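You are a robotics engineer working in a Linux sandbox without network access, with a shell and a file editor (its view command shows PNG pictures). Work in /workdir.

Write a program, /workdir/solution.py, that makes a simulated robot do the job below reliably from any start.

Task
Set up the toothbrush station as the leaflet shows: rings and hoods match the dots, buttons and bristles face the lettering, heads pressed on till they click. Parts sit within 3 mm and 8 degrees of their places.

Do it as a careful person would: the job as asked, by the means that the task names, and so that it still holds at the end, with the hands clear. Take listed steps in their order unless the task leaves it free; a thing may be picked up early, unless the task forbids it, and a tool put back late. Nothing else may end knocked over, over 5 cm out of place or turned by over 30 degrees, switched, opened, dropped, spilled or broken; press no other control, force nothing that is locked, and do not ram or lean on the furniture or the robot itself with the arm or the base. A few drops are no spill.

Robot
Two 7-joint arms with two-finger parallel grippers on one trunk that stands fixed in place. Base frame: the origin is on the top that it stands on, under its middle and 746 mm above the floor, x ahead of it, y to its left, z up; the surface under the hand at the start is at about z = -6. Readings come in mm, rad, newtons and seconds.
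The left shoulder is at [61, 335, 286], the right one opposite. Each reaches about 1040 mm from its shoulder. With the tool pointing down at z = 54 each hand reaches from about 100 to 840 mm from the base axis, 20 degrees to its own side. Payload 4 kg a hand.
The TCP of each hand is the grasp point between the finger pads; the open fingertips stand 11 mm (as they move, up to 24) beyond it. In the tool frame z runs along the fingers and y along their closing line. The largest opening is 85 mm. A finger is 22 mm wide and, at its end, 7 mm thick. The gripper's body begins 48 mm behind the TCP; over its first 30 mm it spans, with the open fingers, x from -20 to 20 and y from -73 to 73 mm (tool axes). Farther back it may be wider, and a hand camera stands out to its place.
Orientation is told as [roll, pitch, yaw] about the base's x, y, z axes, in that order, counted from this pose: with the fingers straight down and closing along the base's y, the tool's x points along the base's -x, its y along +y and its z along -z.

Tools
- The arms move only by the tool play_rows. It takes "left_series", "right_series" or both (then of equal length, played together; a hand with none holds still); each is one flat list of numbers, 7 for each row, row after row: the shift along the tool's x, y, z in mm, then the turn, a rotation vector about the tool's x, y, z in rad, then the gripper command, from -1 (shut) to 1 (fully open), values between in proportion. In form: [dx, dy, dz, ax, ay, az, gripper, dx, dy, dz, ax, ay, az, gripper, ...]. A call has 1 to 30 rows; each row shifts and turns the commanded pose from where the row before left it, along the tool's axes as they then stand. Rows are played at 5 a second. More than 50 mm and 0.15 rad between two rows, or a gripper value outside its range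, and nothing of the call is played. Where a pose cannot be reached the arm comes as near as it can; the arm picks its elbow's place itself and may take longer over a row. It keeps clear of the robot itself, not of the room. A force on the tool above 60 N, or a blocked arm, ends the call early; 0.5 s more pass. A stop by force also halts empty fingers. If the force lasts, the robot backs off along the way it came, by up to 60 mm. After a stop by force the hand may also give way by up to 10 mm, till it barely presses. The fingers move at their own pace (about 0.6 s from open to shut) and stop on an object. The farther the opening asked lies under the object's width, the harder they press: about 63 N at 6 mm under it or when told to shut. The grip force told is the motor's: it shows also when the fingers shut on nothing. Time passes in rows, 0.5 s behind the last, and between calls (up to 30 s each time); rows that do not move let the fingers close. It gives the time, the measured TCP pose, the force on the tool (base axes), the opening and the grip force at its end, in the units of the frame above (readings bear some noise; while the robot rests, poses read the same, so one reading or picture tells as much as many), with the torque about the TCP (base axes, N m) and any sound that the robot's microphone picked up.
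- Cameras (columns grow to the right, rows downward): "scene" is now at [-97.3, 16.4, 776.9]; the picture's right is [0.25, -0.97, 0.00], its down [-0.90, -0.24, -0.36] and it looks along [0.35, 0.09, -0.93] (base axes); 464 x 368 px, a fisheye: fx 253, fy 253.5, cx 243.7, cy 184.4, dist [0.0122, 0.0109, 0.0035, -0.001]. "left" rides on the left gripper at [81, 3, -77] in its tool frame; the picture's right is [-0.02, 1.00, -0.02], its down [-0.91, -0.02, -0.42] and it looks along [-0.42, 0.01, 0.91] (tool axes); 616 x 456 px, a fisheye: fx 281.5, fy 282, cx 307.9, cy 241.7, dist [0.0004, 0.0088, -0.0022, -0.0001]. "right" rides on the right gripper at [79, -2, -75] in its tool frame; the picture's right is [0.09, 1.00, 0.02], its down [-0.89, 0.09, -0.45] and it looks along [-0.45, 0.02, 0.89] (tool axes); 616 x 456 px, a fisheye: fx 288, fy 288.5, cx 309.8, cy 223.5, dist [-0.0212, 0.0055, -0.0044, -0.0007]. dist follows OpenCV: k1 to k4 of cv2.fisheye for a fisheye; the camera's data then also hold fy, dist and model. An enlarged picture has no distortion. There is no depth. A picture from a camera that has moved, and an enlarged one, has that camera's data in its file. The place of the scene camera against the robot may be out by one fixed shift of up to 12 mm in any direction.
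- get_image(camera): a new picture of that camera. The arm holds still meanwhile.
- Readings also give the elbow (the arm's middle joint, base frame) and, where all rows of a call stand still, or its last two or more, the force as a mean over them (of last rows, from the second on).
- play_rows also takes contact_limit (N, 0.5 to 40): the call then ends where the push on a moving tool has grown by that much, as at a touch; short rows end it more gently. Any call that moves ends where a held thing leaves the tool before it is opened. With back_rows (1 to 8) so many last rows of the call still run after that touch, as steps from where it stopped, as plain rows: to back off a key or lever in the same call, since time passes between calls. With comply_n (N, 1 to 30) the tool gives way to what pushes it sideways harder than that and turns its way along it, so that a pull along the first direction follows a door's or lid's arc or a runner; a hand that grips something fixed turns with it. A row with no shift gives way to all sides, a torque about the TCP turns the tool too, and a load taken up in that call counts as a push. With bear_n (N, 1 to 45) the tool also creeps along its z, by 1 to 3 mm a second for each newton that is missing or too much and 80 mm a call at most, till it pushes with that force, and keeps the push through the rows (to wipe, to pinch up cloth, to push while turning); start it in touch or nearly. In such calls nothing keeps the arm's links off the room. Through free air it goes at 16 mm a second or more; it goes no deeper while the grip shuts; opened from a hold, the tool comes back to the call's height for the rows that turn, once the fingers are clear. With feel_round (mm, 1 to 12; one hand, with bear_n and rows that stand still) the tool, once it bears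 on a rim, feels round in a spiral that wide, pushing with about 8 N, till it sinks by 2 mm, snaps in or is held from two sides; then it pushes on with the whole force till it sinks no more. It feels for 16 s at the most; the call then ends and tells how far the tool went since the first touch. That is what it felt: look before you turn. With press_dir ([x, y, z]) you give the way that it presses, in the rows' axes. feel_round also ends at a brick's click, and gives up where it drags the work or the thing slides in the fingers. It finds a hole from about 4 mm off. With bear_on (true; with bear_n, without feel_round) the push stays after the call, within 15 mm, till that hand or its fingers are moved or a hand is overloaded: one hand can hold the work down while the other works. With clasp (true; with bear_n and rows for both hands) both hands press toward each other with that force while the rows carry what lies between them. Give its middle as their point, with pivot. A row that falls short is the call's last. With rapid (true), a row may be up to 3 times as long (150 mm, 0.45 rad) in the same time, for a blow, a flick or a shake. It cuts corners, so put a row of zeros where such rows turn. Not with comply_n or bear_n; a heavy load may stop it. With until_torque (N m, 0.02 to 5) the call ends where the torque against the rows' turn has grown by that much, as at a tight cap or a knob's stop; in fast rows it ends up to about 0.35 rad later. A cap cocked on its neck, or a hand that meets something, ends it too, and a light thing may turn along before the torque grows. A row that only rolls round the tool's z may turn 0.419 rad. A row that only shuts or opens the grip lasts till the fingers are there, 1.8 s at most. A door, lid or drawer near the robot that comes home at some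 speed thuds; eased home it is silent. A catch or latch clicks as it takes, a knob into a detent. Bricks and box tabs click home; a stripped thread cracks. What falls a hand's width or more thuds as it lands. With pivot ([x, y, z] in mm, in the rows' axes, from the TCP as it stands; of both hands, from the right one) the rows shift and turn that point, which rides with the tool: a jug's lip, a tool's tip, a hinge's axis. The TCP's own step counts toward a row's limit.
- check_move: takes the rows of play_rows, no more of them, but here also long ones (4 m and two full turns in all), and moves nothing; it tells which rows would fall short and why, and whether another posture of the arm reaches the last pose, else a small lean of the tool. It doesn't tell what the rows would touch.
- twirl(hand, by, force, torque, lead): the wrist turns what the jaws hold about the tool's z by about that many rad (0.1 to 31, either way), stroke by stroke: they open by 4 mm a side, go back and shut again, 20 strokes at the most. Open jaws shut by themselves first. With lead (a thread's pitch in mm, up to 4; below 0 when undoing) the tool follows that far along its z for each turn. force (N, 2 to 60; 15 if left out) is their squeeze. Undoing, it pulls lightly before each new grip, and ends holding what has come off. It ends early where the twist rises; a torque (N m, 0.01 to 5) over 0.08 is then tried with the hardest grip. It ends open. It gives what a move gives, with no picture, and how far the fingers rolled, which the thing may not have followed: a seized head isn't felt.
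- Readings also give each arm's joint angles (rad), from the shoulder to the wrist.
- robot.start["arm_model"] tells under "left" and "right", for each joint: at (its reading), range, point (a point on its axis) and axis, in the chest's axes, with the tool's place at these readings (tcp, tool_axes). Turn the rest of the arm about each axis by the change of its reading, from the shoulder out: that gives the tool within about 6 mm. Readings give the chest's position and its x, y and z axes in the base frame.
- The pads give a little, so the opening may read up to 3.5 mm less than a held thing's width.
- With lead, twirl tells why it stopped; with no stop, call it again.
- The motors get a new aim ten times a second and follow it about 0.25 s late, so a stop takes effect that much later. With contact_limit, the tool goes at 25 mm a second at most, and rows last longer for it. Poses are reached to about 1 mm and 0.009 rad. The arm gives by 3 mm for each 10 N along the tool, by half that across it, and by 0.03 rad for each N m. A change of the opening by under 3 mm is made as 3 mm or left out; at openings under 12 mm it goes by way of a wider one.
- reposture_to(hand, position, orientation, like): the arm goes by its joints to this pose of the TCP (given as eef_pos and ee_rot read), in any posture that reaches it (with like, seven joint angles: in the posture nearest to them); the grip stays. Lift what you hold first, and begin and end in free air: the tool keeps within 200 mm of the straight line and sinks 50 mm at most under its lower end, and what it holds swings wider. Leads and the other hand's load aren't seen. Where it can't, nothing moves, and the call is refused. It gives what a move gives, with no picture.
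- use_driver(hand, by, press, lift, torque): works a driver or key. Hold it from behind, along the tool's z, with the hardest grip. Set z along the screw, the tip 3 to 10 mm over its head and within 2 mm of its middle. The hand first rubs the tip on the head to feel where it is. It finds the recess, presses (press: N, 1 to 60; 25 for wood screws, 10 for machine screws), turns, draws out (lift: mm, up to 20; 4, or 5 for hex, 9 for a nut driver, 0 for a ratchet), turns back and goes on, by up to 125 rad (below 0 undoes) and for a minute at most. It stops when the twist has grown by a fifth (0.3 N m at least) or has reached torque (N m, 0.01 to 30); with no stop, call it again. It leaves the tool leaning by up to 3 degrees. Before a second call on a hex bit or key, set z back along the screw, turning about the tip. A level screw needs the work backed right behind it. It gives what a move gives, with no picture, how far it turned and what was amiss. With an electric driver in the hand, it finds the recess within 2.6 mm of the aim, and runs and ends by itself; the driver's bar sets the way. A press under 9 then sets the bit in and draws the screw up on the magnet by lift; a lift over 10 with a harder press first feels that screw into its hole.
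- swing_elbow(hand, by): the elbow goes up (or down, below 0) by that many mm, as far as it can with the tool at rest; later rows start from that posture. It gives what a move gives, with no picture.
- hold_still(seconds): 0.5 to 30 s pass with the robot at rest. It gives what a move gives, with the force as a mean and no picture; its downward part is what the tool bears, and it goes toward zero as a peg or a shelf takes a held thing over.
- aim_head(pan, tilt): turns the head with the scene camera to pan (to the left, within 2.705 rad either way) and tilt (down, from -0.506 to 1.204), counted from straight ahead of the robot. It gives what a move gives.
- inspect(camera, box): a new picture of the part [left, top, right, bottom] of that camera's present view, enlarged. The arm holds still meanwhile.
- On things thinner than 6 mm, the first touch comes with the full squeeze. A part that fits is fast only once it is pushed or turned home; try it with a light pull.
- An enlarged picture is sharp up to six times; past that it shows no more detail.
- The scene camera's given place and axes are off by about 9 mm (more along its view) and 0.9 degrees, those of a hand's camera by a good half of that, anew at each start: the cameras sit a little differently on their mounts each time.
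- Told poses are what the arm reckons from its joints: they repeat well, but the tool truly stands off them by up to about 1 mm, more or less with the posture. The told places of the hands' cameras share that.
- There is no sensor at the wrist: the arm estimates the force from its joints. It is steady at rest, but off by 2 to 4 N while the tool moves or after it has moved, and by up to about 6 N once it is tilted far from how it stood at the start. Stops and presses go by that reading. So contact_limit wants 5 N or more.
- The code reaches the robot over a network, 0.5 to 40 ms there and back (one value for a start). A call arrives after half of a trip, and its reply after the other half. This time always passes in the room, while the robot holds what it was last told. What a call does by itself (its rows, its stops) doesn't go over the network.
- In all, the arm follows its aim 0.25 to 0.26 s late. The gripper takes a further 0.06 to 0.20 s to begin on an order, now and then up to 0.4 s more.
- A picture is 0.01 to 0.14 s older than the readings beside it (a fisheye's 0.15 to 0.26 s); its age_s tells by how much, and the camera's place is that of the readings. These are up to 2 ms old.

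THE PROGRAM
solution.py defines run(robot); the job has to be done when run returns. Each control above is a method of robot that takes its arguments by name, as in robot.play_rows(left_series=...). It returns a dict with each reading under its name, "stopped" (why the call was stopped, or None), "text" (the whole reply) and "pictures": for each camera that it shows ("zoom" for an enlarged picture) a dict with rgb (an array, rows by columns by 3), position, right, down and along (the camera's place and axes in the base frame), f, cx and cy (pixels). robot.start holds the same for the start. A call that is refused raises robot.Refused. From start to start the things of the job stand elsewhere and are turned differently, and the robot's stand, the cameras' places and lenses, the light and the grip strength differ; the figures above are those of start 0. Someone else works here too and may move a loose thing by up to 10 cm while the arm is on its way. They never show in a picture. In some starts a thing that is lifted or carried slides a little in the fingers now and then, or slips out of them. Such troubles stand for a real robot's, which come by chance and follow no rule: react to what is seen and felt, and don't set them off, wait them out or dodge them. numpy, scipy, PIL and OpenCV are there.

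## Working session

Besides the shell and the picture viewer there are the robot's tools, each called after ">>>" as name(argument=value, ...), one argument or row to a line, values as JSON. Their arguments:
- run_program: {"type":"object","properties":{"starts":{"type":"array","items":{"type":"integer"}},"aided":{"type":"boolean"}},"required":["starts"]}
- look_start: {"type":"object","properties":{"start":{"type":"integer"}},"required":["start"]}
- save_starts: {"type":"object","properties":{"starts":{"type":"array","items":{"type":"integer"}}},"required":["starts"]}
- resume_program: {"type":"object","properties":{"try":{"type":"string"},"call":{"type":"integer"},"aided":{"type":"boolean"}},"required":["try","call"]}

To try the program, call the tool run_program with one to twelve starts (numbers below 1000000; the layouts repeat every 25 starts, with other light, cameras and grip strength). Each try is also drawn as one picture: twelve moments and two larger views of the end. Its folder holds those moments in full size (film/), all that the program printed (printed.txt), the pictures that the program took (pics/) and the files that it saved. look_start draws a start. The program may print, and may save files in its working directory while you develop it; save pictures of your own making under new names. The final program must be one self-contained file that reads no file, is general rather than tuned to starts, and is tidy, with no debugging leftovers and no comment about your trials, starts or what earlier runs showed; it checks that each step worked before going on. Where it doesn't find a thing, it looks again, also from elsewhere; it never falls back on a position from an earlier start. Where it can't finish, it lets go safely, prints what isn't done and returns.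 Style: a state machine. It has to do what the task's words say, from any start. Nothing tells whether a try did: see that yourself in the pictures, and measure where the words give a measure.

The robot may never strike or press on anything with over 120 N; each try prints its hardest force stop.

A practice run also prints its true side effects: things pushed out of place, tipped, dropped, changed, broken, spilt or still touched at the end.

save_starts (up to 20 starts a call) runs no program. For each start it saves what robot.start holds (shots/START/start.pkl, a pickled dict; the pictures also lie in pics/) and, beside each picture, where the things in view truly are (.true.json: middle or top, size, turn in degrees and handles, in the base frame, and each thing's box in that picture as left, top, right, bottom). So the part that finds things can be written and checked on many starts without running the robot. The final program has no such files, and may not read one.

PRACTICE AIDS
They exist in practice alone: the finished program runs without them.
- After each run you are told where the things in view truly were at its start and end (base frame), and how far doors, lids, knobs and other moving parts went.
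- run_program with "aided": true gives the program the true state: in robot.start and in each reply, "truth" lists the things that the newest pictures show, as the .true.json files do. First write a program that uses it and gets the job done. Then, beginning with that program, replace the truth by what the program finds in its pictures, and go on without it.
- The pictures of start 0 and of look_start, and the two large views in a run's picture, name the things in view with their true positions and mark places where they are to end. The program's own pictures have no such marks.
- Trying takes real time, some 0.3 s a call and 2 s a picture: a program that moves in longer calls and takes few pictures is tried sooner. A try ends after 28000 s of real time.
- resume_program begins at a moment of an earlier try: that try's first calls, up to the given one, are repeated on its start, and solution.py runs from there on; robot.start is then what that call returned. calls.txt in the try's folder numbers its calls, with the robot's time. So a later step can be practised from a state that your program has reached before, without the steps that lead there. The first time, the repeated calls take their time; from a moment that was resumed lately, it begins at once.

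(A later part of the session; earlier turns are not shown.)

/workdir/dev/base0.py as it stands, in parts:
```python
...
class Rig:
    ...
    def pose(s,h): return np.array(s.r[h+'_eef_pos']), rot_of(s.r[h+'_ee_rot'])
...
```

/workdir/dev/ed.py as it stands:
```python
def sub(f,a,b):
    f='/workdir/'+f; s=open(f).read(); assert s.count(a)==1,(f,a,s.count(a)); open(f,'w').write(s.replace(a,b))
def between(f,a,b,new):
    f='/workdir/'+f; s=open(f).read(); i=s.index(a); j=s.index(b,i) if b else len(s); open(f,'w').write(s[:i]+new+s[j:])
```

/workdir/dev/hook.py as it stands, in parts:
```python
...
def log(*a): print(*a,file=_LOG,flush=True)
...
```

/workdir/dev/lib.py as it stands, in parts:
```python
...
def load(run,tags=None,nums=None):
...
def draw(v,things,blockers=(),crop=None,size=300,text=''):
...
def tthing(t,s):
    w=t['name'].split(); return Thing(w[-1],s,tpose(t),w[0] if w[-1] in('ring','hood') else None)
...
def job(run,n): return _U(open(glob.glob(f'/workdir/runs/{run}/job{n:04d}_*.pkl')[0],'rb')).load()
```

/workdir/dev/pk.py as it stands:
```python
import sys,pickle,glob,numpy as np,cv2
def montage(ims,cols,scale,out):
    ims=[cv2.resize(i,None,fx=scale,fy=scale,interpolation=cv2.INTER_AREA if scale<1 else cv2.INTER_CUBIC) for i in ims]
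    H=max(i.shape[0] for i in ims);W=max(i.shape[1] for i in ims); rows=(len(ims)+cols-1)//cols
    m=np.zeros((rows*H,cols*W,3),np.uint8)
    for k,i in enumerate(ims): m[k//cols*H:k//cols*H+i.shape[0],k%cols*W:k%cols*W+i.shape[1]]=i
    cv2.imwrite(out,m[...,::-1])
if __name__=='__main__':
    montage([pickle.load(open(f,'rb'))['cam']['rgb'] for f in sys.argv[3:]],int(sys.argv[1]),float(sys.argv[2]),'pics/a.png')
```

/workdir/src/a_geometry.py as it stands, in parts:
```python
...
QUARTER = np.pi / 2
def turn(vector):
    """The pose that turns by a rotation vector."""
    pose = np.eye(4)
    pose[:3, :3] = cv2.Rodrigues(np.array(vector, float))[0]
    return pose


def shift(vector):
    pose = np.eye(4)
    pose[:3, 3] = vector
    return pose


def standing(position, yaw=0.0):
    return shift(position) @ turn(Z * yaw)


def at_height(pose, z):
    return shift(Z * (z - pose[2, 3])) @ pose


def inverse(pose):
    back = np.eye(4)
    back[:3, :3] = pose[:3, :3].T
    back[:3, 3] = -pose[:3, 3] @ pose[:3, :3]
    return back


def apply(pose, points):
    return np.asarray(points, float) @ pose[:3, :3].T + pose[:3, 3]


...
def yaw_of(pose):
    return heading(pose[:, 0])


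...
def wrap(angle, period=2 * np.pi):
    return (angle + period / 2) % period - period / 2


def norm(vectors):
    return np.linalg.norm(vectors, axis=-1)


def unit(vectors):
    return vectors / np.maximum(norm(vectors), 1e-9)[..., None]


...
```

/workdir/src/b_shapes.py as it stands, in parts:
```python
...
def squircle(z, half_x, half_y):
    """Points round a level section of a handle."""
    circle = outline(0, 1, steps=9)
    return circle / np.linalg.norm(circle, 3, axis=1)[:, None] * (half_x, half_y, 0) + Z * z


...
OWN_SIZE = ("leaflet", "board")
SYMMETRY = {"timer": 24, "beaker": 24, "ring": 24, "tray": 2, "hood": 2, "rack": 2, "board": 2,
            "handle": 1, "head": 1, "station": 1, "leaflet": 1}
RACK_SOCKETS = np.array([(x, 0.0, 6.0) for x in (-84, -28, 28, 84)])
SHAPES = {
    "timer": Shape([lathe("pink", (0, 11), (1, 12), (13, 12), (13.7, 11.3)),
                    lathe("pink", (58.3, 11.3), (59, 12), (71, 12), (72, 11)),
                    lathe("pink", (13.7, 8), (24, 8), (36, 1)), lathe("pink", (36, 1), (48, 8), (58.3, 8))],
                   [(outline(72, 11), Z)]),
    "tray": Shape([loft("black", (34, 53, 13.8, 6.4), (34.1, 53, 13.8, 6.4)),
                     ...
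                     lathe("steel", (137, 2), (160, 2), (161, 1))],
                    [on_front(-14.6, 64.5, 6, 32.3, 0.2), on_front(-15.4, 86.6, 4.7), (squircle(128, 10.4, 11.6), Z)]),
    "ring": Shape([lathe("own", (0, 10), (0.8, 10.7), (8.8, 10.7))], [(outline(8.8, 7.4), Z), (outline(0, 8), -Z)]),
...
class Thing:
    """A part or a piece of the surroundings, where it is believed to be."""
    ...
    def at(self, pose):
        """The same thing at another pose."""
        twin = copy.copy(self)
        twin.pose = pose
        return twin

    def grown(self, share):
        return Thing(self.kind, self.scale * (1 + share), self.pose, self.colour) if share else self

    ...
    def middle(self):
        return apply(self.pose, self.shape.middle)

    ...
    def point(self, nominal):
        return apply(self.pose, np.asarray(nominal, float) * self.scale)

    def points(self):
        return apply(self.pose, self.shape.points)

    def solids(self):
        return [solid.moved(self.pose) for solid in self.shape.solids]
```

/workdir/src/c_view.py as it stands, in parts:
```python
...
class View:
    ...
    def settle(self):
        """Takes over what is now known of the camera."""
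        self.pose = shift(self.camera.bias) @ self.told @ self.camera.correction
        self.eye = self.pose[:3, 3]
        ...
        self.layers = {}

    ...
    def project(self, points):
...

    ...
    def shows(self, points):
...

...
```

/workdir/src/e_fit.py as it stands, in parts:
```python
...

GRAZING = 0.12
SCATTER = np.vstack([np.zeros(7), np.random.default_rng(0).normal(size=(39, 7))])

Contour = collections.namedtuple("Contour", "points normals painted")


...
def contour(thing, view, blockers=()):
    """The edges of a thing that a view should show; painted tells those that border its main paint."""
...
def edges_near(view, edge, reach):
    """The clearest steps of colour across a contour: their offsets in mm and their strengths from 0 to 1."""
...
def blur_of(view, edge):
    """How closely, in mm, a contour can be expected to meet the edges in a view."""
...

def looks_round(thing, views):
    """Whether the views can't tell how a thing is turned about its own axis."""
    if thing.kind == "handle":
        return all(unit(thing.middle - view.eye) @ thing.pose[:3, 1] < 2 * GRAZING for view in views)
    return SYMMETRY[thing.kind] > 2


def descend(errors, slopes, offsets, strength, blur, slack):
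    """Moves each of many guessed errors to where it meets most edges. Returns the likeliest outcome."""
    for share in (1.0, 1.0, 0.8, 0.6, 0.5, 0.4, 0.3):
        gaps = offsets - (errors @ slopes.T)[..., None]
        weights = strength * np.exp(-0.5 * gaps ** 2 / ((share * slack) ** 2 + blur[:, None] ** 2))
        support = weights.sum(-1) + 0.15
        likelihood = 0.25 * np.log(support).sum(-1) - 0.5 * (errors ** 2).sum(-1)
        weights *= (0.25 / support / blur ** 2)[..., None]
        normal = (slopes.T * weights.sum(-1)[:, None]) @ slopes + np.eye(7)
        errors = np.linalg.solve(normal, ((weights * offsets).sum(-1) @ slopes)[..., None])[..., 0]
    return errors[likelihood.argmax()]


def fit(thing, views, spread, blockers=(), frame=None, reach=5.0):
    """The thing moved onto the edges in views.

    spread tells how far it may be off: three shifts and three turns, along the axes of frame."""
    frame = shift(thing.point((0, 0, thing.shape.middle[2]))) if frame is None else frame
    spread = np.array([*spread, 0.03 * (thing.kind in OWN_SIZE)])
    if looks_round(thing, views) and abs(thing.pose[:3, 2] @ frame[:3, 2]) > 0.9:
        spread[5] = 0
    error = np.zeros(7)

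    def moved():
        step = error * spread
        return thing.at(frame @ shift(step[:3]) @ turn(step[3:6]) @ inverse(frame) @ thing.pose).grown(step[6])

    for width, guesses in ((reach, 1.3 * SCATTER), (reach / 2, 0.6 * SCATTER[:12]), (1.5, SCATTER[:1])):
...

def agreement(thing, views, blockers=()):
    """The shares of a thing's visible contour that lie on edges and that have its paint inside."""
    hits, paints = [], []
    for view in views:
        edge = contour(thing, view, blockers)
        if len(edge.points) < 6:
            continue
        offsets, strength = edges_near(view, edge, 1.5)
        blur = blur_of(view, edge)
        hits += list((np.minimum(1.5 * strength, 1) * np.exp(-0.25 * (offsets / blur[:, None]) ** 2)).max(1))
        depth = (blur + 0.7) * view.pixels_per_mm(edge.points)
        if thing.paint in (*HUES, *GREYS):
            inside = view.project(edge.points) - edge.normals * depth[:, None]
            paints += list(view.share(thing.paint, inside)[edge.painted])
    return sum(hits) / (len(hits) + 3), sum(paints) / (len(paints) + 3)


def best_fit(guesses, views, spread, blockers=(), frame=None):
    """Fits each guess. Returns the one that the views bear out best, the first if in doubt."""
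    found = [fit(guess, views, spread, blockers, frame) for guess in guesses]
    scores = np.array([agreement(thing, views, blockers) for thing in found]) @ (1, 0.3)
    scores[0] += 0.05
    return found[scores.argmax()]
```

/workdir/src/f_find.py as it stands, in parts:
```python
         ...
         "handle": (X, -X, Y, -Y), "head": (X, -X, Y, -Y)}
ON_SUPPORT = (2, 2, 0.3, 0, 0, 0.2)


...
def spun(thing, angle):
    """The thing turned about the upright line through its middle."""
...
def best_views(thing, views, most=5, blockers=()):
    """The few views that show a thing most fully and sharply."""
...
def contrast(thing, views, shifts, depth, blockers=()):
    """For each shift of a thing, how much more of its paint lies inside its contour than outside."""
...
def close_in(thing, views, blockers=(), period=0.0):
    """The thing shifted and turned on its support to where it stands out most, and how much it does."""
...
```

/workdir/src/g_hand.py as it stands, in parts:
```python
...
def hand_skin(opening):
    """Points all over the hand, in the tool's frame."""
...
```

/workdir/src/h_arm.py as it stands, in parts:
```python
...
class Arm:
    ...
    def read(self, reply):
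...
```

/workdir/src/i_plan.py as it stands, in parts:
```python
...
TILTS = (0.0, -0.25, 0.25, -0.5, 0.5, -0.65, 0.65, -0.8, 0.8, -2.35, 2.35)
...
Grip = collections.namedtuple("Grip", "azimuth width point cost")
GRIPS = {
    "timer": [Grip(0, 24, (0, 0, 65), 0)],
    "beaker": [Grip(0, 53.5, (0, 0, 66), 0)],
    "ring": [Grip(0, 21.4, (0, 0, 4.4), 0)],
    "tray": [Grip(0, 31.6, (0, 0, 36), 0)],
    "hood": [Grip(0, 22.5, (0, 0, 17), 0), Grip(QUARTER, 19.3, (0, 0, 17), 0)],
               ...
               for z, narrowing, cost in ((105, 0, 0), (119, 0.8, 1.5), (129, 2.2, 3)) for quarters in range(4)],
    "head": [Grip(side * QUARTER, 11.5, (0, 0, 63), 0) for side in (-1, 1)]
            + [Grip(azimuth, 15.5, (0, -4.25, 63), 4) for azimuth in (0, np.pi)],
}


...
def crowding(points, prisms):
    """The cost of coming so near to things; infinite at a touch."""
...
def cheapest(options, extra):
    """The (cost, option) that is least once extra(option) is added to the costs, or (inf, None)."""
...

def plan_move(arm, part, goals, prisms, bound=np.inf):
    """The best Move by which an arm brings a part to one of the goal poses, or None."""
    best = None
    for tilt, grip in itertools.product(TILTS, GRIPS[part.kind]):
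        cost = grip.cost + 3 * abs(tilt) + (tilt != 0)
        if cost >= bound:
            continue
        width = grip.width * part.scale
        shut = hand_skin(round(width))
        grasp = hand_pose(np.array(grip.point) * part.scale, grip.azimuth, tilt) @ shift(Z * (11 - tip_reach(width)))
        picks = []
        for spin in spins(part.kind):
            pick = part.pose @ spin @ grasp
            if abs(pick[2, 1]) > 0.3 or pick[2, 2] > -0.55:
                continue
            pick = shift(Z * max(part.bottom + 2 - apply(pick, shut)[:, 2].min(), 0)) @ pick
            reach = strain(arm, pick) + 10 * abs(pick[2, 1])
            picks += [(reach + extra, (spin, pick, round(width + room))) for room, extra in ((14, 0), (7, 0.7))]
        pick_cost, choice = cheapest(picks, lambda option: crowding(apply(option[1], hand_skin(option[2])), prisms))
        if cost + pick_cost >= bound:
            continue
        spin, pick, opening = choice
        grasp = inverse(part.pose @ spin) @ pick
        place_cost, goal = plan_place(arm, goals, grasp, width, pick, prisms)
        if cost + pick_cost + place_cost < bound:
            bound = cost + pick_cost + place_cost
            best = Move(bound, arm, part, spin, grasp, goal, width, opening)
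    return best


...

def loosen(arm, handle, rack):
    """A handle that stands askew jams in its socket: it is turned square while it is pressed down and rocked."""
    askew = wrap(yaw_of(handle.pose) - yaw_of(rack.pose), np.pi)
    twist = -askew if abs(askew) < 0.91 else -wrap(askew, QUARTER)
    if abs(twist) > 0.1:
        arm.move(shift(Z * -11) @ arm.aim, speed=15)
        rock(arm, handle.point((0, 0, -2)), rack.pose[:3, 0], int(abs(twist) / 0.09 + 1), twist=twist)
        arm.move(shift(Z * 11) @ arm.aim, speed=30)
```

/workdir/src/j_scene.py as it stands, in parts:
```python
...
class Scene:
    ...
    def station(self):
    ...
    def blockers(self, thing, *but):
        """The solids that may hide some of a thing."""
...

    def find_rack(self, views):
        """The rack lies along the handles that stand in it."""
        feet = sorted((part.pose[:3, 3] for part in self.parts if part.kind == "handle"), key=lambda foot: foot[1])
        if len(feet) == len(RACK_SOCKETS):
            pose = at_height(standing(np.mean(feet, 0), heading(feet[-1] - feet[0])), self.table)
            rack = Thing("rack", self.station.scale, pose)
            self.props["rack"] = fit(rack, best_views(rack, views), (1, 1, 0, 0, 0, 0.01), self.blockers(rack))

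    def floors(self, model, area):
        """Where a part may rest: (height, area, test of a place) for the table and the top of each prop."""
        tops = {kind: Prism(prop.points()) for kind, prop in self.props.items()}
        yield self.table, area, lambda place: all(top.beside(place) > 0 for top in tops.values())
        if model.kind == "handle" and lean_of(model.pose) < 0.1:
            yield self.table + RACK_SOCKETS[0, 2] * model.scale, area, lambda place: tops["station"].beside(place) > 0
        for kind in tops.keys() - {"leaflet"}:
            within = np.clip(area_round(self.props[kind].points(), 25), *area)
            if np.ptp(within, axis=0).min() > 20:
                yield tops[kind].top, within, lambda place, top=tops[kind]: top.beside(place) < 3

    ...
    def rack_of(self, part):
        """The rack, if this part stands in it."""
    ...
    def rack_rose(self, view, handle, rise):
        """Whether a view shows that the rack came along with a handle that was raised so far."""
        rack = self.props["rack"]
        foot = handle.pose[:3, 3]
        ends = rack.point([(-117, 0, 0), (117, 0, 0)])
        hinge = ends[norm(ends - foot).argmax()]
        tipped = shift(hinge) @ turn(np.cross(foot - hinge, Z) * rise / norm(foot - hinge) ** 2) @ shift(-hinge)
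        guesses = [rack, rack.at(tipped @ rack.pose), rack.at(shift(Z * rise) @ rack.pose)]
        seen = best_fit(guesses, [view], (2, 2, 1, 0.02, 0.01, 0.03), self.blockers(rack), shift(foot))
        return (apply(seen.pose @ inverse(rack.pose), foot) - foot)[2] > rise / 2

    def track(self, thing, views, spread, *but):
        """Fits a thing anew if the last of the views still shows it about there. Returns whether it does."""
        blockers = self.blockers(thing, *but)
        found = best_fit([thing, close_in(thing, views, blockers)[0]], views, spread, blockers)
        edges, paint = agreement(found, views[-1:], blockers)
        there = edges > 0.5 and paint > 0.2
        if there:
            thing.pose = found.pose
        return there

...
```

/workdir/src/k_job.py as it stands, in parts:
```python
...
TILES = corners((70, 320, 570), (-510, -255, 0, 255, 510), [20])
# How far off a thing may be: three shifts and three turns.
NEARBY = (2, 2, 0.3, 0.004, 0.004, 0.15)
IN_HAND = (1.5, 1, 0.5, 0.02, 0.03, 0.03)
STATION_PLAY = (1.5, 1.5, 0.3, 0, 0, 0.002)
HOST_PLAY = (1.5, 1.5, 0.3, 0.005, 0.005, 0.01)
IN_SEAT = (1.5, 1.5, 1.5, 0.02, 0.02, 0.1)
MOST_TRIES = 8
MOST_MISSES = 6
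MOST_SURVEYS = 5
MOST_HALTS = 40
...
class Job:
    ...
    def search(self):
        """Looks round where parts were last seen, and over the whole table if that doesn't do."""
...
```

View /workdir/pics/a.png

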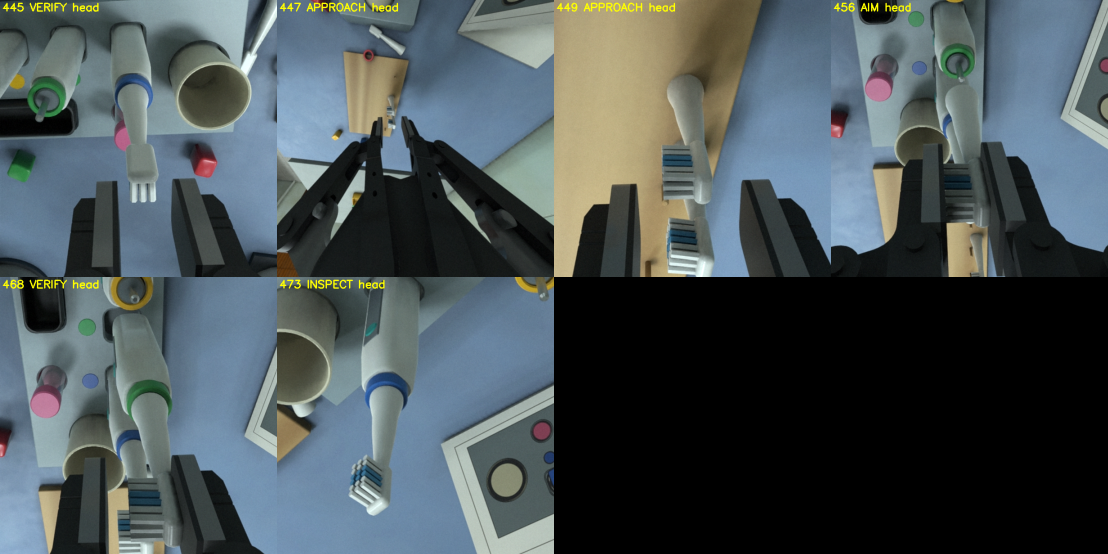

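```bash
cd /workdir/dev && python - <<'EOF'
from ed import *
sub('src/e_fit.py','''GRAZING = 0.12
''','''GRAZING = 0.12
DRIFT = 0.003  # by how much of their range views from different postures disagree
''')
sub('src/e_fit.py','+ np.eye(7)\n','+ np.eye(slopes.shape[1])\n')
between('src/e_fit.py','def looks_round','def descend','')
between('src/e_fit.py','    spread = np.array([*spread, 0.03','def agreement','''    drifts = [DRIFT * norm(view.eye - thing.middle) * (len(views) > 1) for view in views]
    spread = np.array([*spread, 0.03 * (thing.kind in OWN_SIZE), *np.repeat(drifts, 2)])
    if SYMMETRY[thing.kind] > 2 and abs(thing.pose[:3, 2] @ frame[:3, 2]) > 0.9:
        spread[5] = 0
    error = np.zeros(len(spread))

    def moved():
        step = error * spread
        return thing.at(frame @ shift(step[:3]) @ turn(step[3:6]) @ inverse(frame) @ thing.pose).grown(step[6])

    for width, guesses in ((reach, 1.3 * SCATTER), (reach / 2, 0.6 * SCATTER[:12]), (1.5, SCATTER[:1])):
        columns, found = [], moved()
        for index, view in enumerate(views):
            own = slice(7 + 2 * index, 9 + 2 * index)
            edge = contour(found, view, blockers)
            if len(edge.points) < 6:
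                continue
            edge.points[:] += view.pose[:3, :2] @ (error * spread)[own]
            pixels = view.project(edge.points)
            across = (edge.normals @ view.matrix[:2, :3]
                      - (edge.normals * pixels).sum(1)[:, None] * view.matrix[2, :3]) / view.focal
            lever = np.cross(edge.points - frame[:3, 3], across)
            swell = ((edge.points - thing.pose[:3, 3]) * across).sum(1)
            slopes = np.zeros((len(across), len(spread)))
            slopes[:, :7] = np.column_stack([across @ frame[:3, :3], lever @ frame[:3, :3], swell])
            slopes[:, own] = edge.normals
            slopes *= spread
            offsets, strength = edges_near(view, edge, width)
            columns.append((slopes, offsets + (slopes @ error)[:, None], strength, blur_of(view, edge)))
        if not columns:
            break
        guesses = error + np.pad(guesses, ((0, 0), (0, 2 * len(views))))
        error = descend(guesses, *(np.concatenate(column) for column in zip(*columns)), width / 4)
    return moved()


''')
between('src/e_fit.py','def best_fit',None,'''def best_fit(guesses, views, spread, blockers=(), frame=None):
    """Fits each guess. Returns the one that the views bear out best with least change, the first if in doubt."""
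    found = [fit(guess, views, spread, blockers, frame) for guess in guesses]
    scores = np.array([agreement(thing, views, blockers) for thing in found]) @ (1, 0.3)
    scores -= [0.02 * norm(thing.middle - guess.middle) for thing, guess in zip(found, guesses)]
    scores[0] += 0.04
    return found[scores.argmax()]
''')
EOF
cat > b10.py <<'EOF'
from lib import *
import lib
RUNS=['025_start31','025_start26','025_start29','025_start25','025_start30','025_start27']
def err(th,T):
    t=min(T,key=lambda t:norm(th.middle-t['centre']))
    return np.degrees(wrap(yaw_of(th.pose)-np.radians(t['yaw']))) if norm(th.middle-t['centre'])<8 and t['tilt']<2 else np.nan
E=collections.defaultdict(list)
for run in RUNS:
    J=sorted(int(f.split('job')[-1][:4]) for f in glob.glob(f'/workdir/runs/{run}/job*'))
    L=[(int(l.split('#')[1].split()[0]),l.split(None,2)[2].strip()) for l in open(f'/workdir/runs/{run}/log.txt') if 'look #' in l and len(l.split())>2]
    groups=[]
    for (n,t),(m,u) in zip(L,L[1:]):
        if t==u=='APPROACH handle' and m-n==2: groups.append(('app',[n,m]))
        if t=='VERIFY handle': groups.append(('ver',[n]))
        if t.startswith('INSPECT') and u.startswith('INSPECT') and 200<n<420: groups.append(('ins',[n,m]))
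    for name,nums in groups[:22]:
        V=load(run,None,nums); S=job(run,max(n for n in J if n<=nums[0]) if name!='ver' else min(n for n in J if n>=nums[0])).scene
        T=[t for t in V[-1].truth if 'handle' in t['name'] and t['tilt']<2]
        if not T: continue
        ths=[tthing(t,S.station.scale) for t in T]
        ths=[t for t in ths if norm(t.middle-S.station.middle)<130] if name=='ins' else [min(ths,key=lambda t:norm(V[-1].project(t.middle)-V[-1].size/2))]
        for th in ths:
            p=min(S.parts,key=lambda p:norm(p.middle-th.middle)); B=S.blockers(th,p)
            for d in(-0.12,0.12):
                g=fit(spun(th,d).at(shift((1,-1,0))@spun(th,d).pose),V,IN_SEAT if name=='ins' else NEARBY,B)
                front=max(unit(g.middle-v.eye)@g.pose[:3,1] for v in V)>0.24
                E[name,front].append(err(g,T))
for k,e in E.items():
    e=np.array(e); print(k,len(e),'rms %.1f mean %.1f'%(np.sqrt(np.nanmean(e**2)),np.nanmean(e)),np.sort(abs(e))[-6:].round(1))
EOF
time python b10.py
```

```text
('app', np.True_) 4 rms 0.4 mean 0.2 [0.1 0.2 0.4 0.7]
('ver', np.True_) 4 rms 0.4 mean -0.4 [0.2 0.3 0.5 0.5]
('app', np.False_) 86 rms 3.6 mean -0.6 [ 7.3  8.   8.9  9.1 10.2 12.2]
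('ver', np.False_) 82 rms 3.3 mean -0.5 [6.  6.3 6.5 6.6 7.1 7.5]
('ins', np.True_) 72 rms 1.6 mean -0.2 [1.1 1.2 4.9 6.5 6.9 6.9]
real	0m7.203s
user	0m7.202s
sys	0m0.168s
```

```bash
cd /workdir/dev && python - <<'EOF'
s=open('b10.py').read()
s=s.replace("E=collections.defaultdict(list)","E=collections.defaultdict(list); A=collections.defaultdict(list); ims=[]\nif 'nomark' in sys.argv: SHAPES['handle'].marks.pop()")
s=s.replace("                E[name,front].append(err(g,T))","""                E[name,front].append(err(g,T)); A[name].append(agreement(g,V,B)[0])
                if abs(err(g,T))>6.2 and sum(n==name for n,_ in ims)<4: ims.append((name,draw(V[-1],[g],B,crop=g.points(),size=300,text=f'{name} {err(g,T):.0f}')))""")
s+="print({k:np.round([np.mean(a),np.min(a)],2) for k,a in A.items()}); montage([i for _,i in ims],4,1,'/workdir/pics/a.png')\n"
open('b10.py','w').write(s)
EOF
python b10.py nomark; python b10.py
```

```text
('app', np.True_) 4 rms 0.3 mean 0.1 [0.  0.1 0.2 0.5]
('ver', np.True_) 4 rms 0.4 mean -0.3 [0.1 0.2 0.4 0.5]
('app', np.False_) 86 rms 4.6 mean 0.0 [ 9.5 10.1 10.3 11.2 11.3 12.7]
('ver', np.False_) 82 rms 3.8 mean 0.2 [6.8 7.1 7.3 8.2 8.4 9.6]
('ins', np.True_) 72 rms 1.6 mean -0.2 [1.  1.1 6.5 6.6 6.9 6.9]
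{'app': array([0.86, 0.49]), 'ver': array([0.86, 0.8 ]), 'ins': array([0.8, 0. ])}
('app', np.True_) 4 rms 0.4 mean 0.2 [0.1 0.2 0.4 0.7]
('ver', np.True_) 4 rms 0.4 mean -0.4 [0.2 0.3 0.5 0.5]
('app', np.False_) 86 rms 3.6 mean -0.6 [ 7.3  8.   8.9  9.1 10.2 12.2]
('ver', np.False_) 82 rms 3.3 mean -0.5 [6.  6.3 6.5 6.6 7.1 7.5]
('ins', np.True_) 72 rms 1.6 mean -0.2 [1.1 1.2 4.9 6.5 6.9 6.9]
{'app': array([0.82, 0.5 ]), 'ver': array([0.81, 0.73]), 'ins': array([0.77, 0.  ])}
```

View /workdir/pics/a.png

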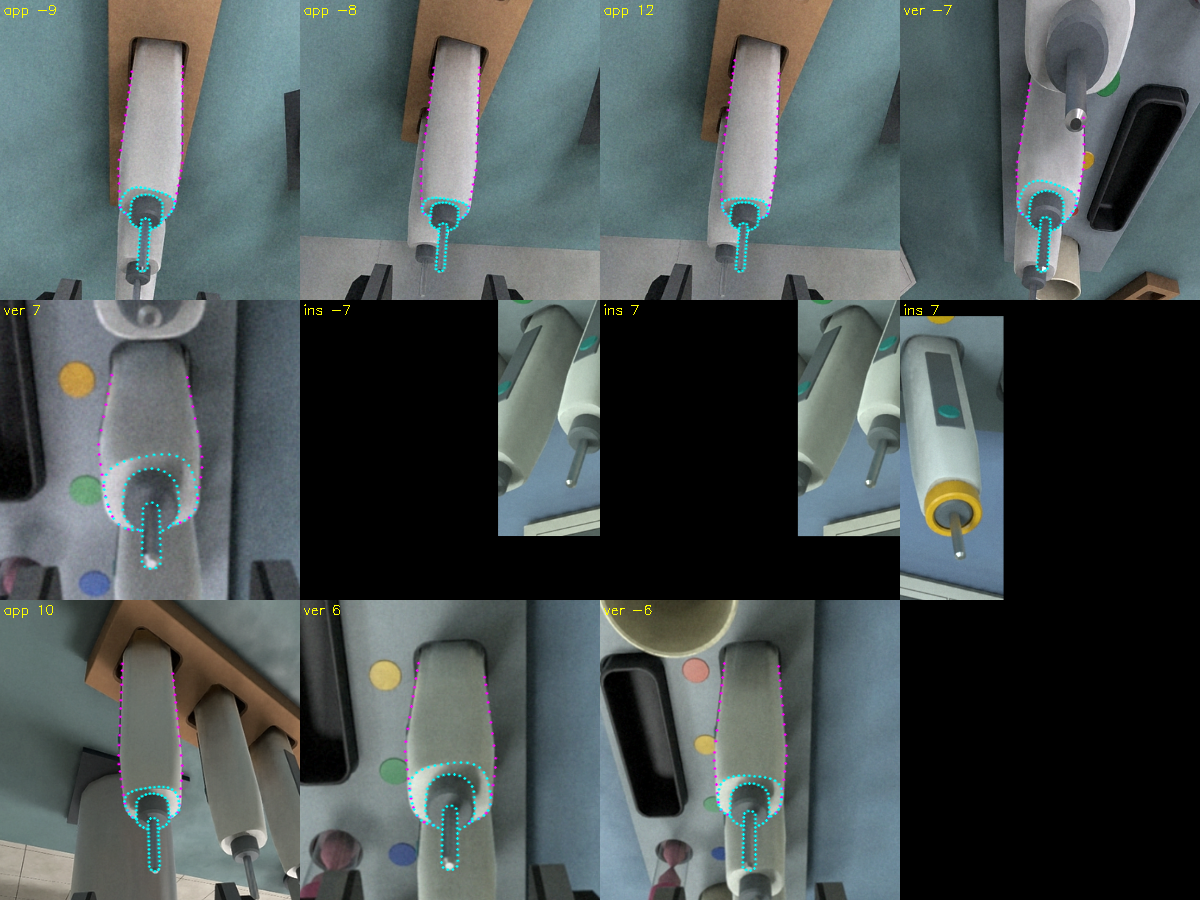

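```bash
cd /workdir/dev && python - <<'EOF'
from ed import *
sub('src/b_shapes.py',', (squircle(128, 10.4, 11.6), Z)]),',']),')
sub('src/e_fit.py','def descend','''def looks_round(thing, views):
    """Whether the views can't tell how a thing is turned about its own axis."""
    if thing.kind == "handle":
        return all(unit(thing.middle - view.eye) @ thing.pose[:3, 1] < 1.5 * GRAZING for view in views)
    return SYMMETRY[thing.kind] > 2


def descend''')
sub('src/e_fit.py','if SYMMETRY[thing.kind] > 2 and abs','if looks_round(thing, views) and abs')
EOF
cat > b11.py <<'EOF'
from lib import *
import re
for run in ['025_start25','025_start26','025_start27','025_start29','025_start30','025_start31']:
    J=sorted(int(f.split('job')[-1][:4]) for f in glob.glob(f'/workdir/runs/{run}/job*')); S=job(run,J[0]).scene; r=S.props['rack']
    print(run,'rack',r.pose[:2,3],round(np.degrees(yaw_of(r.pose))),'handles',[round(np.degrees(wrap(yaw_of(h.pose)-yaw_of(r.pose),np.pi))) for h in sorted(S.parts,key=lambda p:p.middle[1]) if h.kind=='handle'])
    on=False;out=[];k=0
    for l in open(f'/workdir/runs/{run}/log.txt'):
        if l.startswith('=='): h='handle' in l; hd=l
        if l.startswith('>>'):
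            if on and len(out)>2 and k<5: print('   ',re.sub(r' +',' ',re.sub(r'cost.*grasp','',hd))[3:75],' '.join(out[:7])); k+=1
            on='LIFT' in l and h; out=[]
        m=re.search(r'play (\d+) .*?\[.*?, .*?, (.*?)\].*F \[.*?, .*?, (.*?)\] Tz (\S+) o (\S+) (\S+)',l)
        if on and m: out.append(f'{m[1]}r:z{float(m[2]):.0f},F{float(m[3]):.0f},o{m[5]}')
EOF
python b11.py
```

```text
025_start25 rack [190.14 273.76] 78 handles [-33, 4, -30, -54]
    #201 handle right [ 0. 0. 120.73] (172.1 189.7 0.6 | 44.9° lean 0.0°) cp 4r:z120,F18,o29.5 30r:z120,F16,o30.0 26r:z120,F15,o29.5 2r:z122,F0,o29.5 3r:z134,F-1,o29.5 4r:z151,F-1,o29.5
    #227 handle left [ -6.04 0. 119.19] (208.6 356.9 1.1 | -156.3° lean 0.0° 4r:z118,F27,o30.0 30r:z113,F12,o30.4 26r:z111,F6,o30.8 2r:z120,F-2,o30.8 3r:z132,F-5,o30.8 3r:z121,F-4,o30.8
    #227 handle left [ -6.04 0. 119.19] (208.6 356.9 1.1 | -156.3° lean 0.0° 30r:z126,F-1,o30.8 30r:z132,F-3,o30.8 30r:z138,F-3,o30.8 6r:z140,F-3,o30.8 2r:z144,F-4,o30.8 3r:z154,F-4,o30.8
    #302 handle left [ -6.04 0. 119.19] (207.4 242.2 1.0 | 101.2° lean 0.0°) 4r:z118,F24,o30.4 30r:z114,F15,o30.4 10r:z114,F10,o30.4 2r:z119,F-3,o30.4 3r:z132,F-4,o30.4 4r:z150,F-5,o30.4
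025_start26 rack [308.46 175.73] 82 handles [0, -88, -52, 1]
    #223 handle left [ 0. 0. 118.26] (312.0 203.4 3.6 | 30.2° lean 0.0°) cpu 4r:z122,F25,o29.3 30r:z122,F26,o29.3 30r:z122,F26,o29.3 28r:z122,F22,o29.3 2r:z123,F-1,o29.3 3r:z135,F-0,o29.3 4r:z153,F-3,o29.3
025_start27 rack [287.8 210.1] 78 handles [-55, 11, 62, 3]
    #183 handle left [ 0. 0. 114.51] (282.0 183.1 -3.7 | -91.3° lean 0.0°) c 4r:z110,F28,o28.0 24r:z106,F16,o28.0 2r:z110,F-1,o28.0 3r:z123,F-2,o28.0 4r:z141,F-1,o28.0
    #209 handle left [ 0. 0. 114.51] (270.9 130.0 -3.6 | -156.9° lean 0.0°)  4r:z110,F24,o28.0 30r:z105,F11,o28.4 26r:z104,F9,o28.4 2r:z111,F-1,o28.4 3r:z123,F-1,o28.4 4r:z141,F-2,o28.4
    #236 handle left [ 0. 0. 114.51] (304.2 289.1 -4.0 | 81.4° lean 0.0°) cp 30r:z116,F-2,o28.0 30r:z123,F-1,o28.0 30r:z128,F-1,o28.0 6r:z131,F-4,o28.0 2r:z134,F-2,o28.0 3r:z144,F-1,o28.0
    #266 handle left [ 0. 0. 114.51] (293.0 236.3 -4.0 | 140.5° lean 0.0°) c 4r:z110,F27,o28.4 30r:z105,F16,o28.8 18r:z104,F10,o28.4 2r:z110,F-1,o28.4 3r:z123,F-3,o28.4 3r:z111,F-1,o28.4
    #266 handle left [ 0. 0. 114.51] (293.0 236.3 -4.0 | 140.5° lean 0.0°) c 30r:z117,F-2,o28.4 30r:z123,F-2,o28.4 30r:z129,F-2,o28.4 6r:z130,F-1,o28.4 2r:z135,F-3,o28.4 5r:z111,F-2,o28.4
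025_start29 rack [111.35 142.82] 99 handles [35, 12, -20, 86]
    #177 handle right [ 0. 0. 112.89] (124.1 63.2 0.6 | -46.2° lean 0.0°) cp 4r:z113,F20,o27.7 30r:z113,F23,o27.7 26r:z113,F19,o27.7 2r:z114,F0,o27.7 3r:z126,F-1,o27.7 4r:z144,F-1,o27.7
    #203 handle right [ 0. 0. 112.89] (107.3 168.7 0.4 | 79.3° lean 0.0°) cp 4r:z113,F17,o27.7 30r:z114,F18,o27.7 2r:z113,F15,o27.7 2r:z113,F-1,o27.7 3r:z126,F-3,o27.7 4r:z144,F-2,o27.7
    #227 handle right [ 0. 0. 112.89] (115.7 115.9 0.5 | 110.4° lean 0.0°) c 4r:z113,F18,o27.7 24r:z113,F18,o27.7 2r:z113,F-1,o27.7 3r:z126,F-3,o27.7 4r:z144,F-2,o27.7
025_start30 rack [272.64 367.25] 98 handles [-89, -16, 31, 17]
    #188 handle left [ 0. 0. 112.14] (261.6 445.5 -0.0 | 114.4° lean 0.0°) c 4r:z113,F32,o27.2 30r:z114,F31,o27.2 2r:z113,F29,o27.2 2r:z113,F0,o27.2 3r:z126,F-2,o27.2 4r:z143,F-3,o27.2
    #215 handle left [ 0. 0. 125.44] (275.7 340.4 0.3 | 82.0° lean 0.0°) cpu 4r:z126,F30,o26.0 30r:z126,F42,o26.0 2r:z126,F39,o26.0 2r:z126,F1,o26.0 3r:z139,F-1,o26.0 4r:z156,F-2,o26.0
    #265 handle left [ -3.16 0. 111.74] (268.7 392.9 0.1 | 129.0° lean 0.0°) 4r:z112,F34,o27.2 30r:z112,F38,o27.2 26r:z112,F32,o27.2 2r:z112,F-0,o27.2 3r:z124,F-2,o27.2 5r:z142,F-2,o27.2
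025_start31 rack [191.94 252.21] 69 handles [-57, -4, 5, 27]
    #181 handle left [ 0. -3.2 112.29] (162.8 178.0 4.7 | 11.8° lean 0.0°) c 4r:z116,F35,o24.4 30r:z115,F30,o24.4 26r:z114,F26,o24.4 2r:z116,F-2,o24.4 3r:z129,F-2,o24.4 4r:z146,F-1,o24.4
    #262 handle left [ 0. 7.86 123.38] (230.7 324.6 4.3 | -99.7° lean 0.0°)  4r:z127,F33,o24.9 24r:z127,F31,o24.9 2r:z128,F1,o24.9 3r:z139,F-2,o24.9 3r:z128,F-0,o24.9
    #262 handle left [ 0. 7.86 123.38] (230.7 324.6 4.3 | -99.7° lean 0.0°)  30r:z135,F-1,o24.9 30r:z140,F-1,o24.9 30r:z146,F-1,o24.9 6r:z147,F1,o24.9 2r:z152,F0,o24.9 3r:z162,F-1,o24.9
```

```bash
cd /workdir/dev && python - <<'EOF'
from ed import *
# ---- plan
between('src/i_plan.py','def loosen',None,'''def untwist(handle, rack):
    """The turn that frees a handle, which jams in its socket unless it stands about square; 0 if it is free."""
    askew = wrap(yaw_of(handle.pose) - yaw_of(rack.pose), np.pi)
    askew, play = (askew, 0.25) if abs(askew) < 1 else (wrap(askew, QUARTER), 0.07)
    return -askew - 0.04 * np.sign(askew) if abs(askew) > play else 0.0
''')
sub('src/i_plan.py','''        pick_cost, choice = cheapest(picks, lambda option: crowding(apply(option[1], hand_skin(option[2])), prisms))
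''','''        pick_cost, choice = cheapest(picks, hindrance)
''')
sub('src/i_plan.py','''    best = None
    for tilt, grip in''','''    def hindrance(option):
        _, pose, opening = option
        sight = np.linspace(part.middle, (pose @ arm.mount)[:3, 3] + Z * 20, 24)[3:]
        return crowding(apply(pose, hand_skin(opening)), prisms) + min(crowding(sight, prisms), 30 / part.shape.radius)

    best = None
    for tilt, grip in''')
sub('src/i_plan.py','''    "head": [Grip(side * QUARTER, 11.5, (0, 0, 63), 0) for side in (-1, 1)]
            + [Grip(azimuth, 15.5, (0, -4.25, 63), 4) for azimuth in (0, np.pi)],
}
''','''    "head": [Grip(side * QUARTER, 11.5, (0, 0, 63), 0) for side in (-1, 1)],
}
# Grips that do for standing a part up, though not for seating it.
SPARE_GRIPS = {"head": [Grip(azimuth, 15.5, (0, -4.6, 63), 4) for azimuth in (0, np.pi)]}
''')
sub('src/i_plan.py','def plan_move(arm, part, goals, prisms, bound=np.inf):','def plan_move(arm, part, grips, goals, prisms, bound):')
sub('src/i_plan.py','itertools.product(TILTS, GRIPS[part.kind])','itertools.product(TILTS, grips)')
# ---- scene
between('src/j_scene.py','    def find_rack','    def floors','''    def find_rack(self, handle, views):
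        """Finds the rack round a handle that stands in it. If it has turned, so have the other handles."""
        foot, old = handle.pose[:3, 3], self.rack_of(handle)
        model = Thing("rack", self.station.scale, np.eye(4))
        sockets = [apply(inverse(old.pose), foot)] if old else model.point(RACK_SOCKETS[:2])
        yaws = yaw_of(old.pose) + np.arange(-1, 1, 0.05) if old else np.arange(0, 2 * np.pi, 0.05)
        guesses = [model.at(at_height(standing(foot, yaw) @ shift(-socket), self.table)) for socket in sockets for yaw in yaws]
        views = best_views(handle, views, 6, self.robot)
        standouts = np.array([contrast(guess, views, np.zeros((1, 3)), 4)[0] for guess in guesses])
        if standouts.max() > 0.25:
            rack = fit(guesses[standouts.argmax()], views, (2, 2, 0, 0, 0, 0.03), self.blockers(handle, old) + handle.solids())
            for part in self.parts if old else ():
                if part is not handle and self.rack_of(part):
                    part.pose = rack.pose @ inverse(old.pose) @ part.pose
            self.props["rack"] = rack

''')
sub('src/j_scene.py','[(-117, 0, 0), (117, 0, 0)]','[(-112, 0, 0), (112, 0, 0)]')
between('src/j_scene.py','    def track',None,'''    def in_sight(self, thing, view):
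        """The share of a thing's contour that other things leave open to a view."""
        return len(contour(thing, view, self.blockers(thing)).points) / (len(contour(thing, view).points) + 1)

    def track(self, thing, views, spread):
        """Fits a thing anew if the last view that can show it has it about there. Returns False if it hasn't."""
        views = [view for view in views if self.in_sight(thing, view) > 0.3]
        if not views:
            return True
        blockers = self.blockers(thing)
        found = best_fit([thing, close_in(thing, views, blockers)[0]], views, spread, blockers)
        edges, paint = agreement(found, views[-1:], blockers)
        there = edges > 0.5 and paint > 0.15
        if there:
            thing.pose = found.pose
        return there

    def gone(self, thing, view):
        """Whether a view shows a thing's place clearly, and empty."""
        if view.shows(thing.points()).mean() < 0.9 or self.in_sight(thing, view) < 0.7:
            return False
        blockers = self.blockers(thing)
        edges, paint = agreement(fit(thing, [view], ON_SUPPORT, blockers), [view], blockers)
        return edges + paint / 2 < 0.35

    def register(self, view):
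        """Moves a view so that it shows the station where that is known to be."""
        seen = fit(self.station, [view], STATION_PLAY, self.blockers(self.station))
        view.told = self.station.pose @ inverse(seen.pose) @ view.told
        view.settle()
''')
sub('src/k_job.py','STATION_PLAY = (1.5, 1.5, 0.3, 0, 0, 0.002)\n','')
between('src/k_job.py','# How far off a thing may be','MOST_TRIES','')
sub('src/f_find.py','ON_SUPPORT = (2, 2, 0.3, 0, 0, 0.2)\n','')
sub('src/e_fit.py','''
Contour = ''','''# How far off a thing may be: three shifts and three turns.
ON_SUPPORT = (2, 2, 0.3, 0, 0, 0.2)
NEARBY = (2, 2, 0.3, 0.004, 0.004, 0.15)
IN_HAND = (1.5, 1, 0.5, 0.02, 0.03, 0.03)
IN_SEAT = (1.5, 1.5, 1.5, 0.02, 0.02, 0.1)
STATION_PLAY = (1.5, 1.5, 0.3, 0, 0, 0.002)
HOST_PLAY = (1.5, 1.5, 0.3, 0.005, 0.005, 0.01)

Contour = ''')
EOF
cat t14.py; grep -h '\* inspect' ../runs/025_*/log.txt | python3 -c "
import sys,re,collections
D=collections.defaultdict(list)
for l in sys.stdin:
    m=re.search(r'inspect (?:\w+ )?(\w+) (OK|BAD).*lean \S+ \[(.*?)\]',l); D[m[1],m[2]].append(tuple(map(float,m[3].split())))
for k,v in D.items(): print(k,len(v),sorted(v)[:5])"
```

```text
from lib import *
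def ps(t): return '(%.0f %.0f %.0f° s%.3f)'%(*t.middle[:2],np.degrees(yaw_of(t.pose)),t.scale)
def prep(run):
    V=load(run,['wide','tile','cal','SURVEY']); cams={}
    for v in V: v.camera=cams.setdefault(v.camera.name,v.camera)
    st=next(s for s in(find_station(v,28) for v in V[::-1]) if s)
    for r in(20,5): S=read_dots(V,st,r); st,e=calibrate(S,st)
    balance(V,st); T=[]
    for v in V:
        for t in v.truth or []:
            if not any(u['name']==t['name'] and norm(np.array(u['centre'])-t['centre'])<4 for u in T): T.append(t)
    print(run,len(V),len(S),'%.2f'%e,st.pose[:3,3],'%.3f'%st.scale,[t['foot_top_z'][0] for t in T if 'timer' in t['name']],dot_colours(S))
    return V,T,st
def report(sc,found,n,T):
    out=[]
    for g in found:
        c=[tthing(t,g.scale) for t in T if t['name'].endswith(str(g))]
        if not c: out.append('?'); continue
        t=min(c,key=lambda t:norm(g.middle-t.middle))
        out.append('%.1f'%norm(g.middle-t.middle)+('/%.0f°'%np.degrees(wrap(yaw_of(g.pose)-yaw_of(t.pose),2*np.pi/SYMMETRY[g.kind])) if SYMMETRY[g.kind]<3 else '')+('L%.1f'%lean_of(g.pose) if lean_of(g.pose)>.2 else ''))
    rest=[r for r,t in sc.rated if all(norm(t.middle-g.middle)>13 for g in found)]
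    return ' '.join(out)+' %.2f>%.2f'%(min([r for r,t in sc.rated if t in found]+[9]),max(rest+[0]))+(' MISSING' if len(found)<n else '')
if __name__=='__main__':
  for run in sys.argv[1:]:
    V,T,st=prep(run); sc=Scene(st,[(61,335,286),(61,-335,286)]); t0=time.time()
    for k in('leaflet','board'): sc.find_prop(k,V); print(k,ps(sc.props[k]),end=' | ')
    for kind,col,n in[('handle',None,4),('beaker',None,2),('timer',None,1),('tray',None,1),('head',None,4)]+[(k,c,1) for k in('hood','ring') for c in('red','yellow','green','blue')]:
        f=sc.find_parts(kind,col,n,V,TABLE,(-Z,*SIDES[kind]) if kind=='hood' else(-Z,)); print(col or '',kind,report(sc,f,n,T),end=' |')
        if kind=='handle': sc.find_rack(V)
    print(' %.0fs'%(time.time()-t0))
('timer', 'OK') 6 [(0.77, 0.83), (0.84, 0.79), (0.85, 0.85), (0.86, 0.89), (0.87, 0.95)]
('tray', 'OK') 6 [(0.83, 0.93), (0.88, 0.97), (0.89, 0.97), (0.91, 0.94), (0.92, 0.96)]
('beaker', 'OK') 12 [(0.85, 0.89), (0.87, 0.75), (0.87, 0.85), (0.89, 0.85), (0.9, 0.89)]
('handle', 'BAD') 17 [(0.74, 0.9), (0.76, 0.9), (0.76, 0.92), (0.76, 0.95), (0.77, 0.93)]
('handle', 'OK') 22 [(0.74, 0.92), (0.74, 0.95), (0.75, 0.94), (0.76, 0.93), (0.77, 0.86)]
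('ring', 'OK') 18 [(0.88, 0.92), (0.9, 0.93), (0.9, 0.96), (0.91, 0.9), (0.91, 0.93)]
('head', 'OK') 13 [(0.86, 0.93), (0.88, 0.92), (0.89, 0.93), (0.89, 0.93), (0.9, 0.92)]
('hood', 'OK') 10 [(0.85, 0.67), (0.91, 0.61), (0.91, 0.85), (0.92, 0.78), (0.93, 0.67)]
('head', 'BAD') 2 [(0.22, 0.48), (0.23, 0.32)]
```

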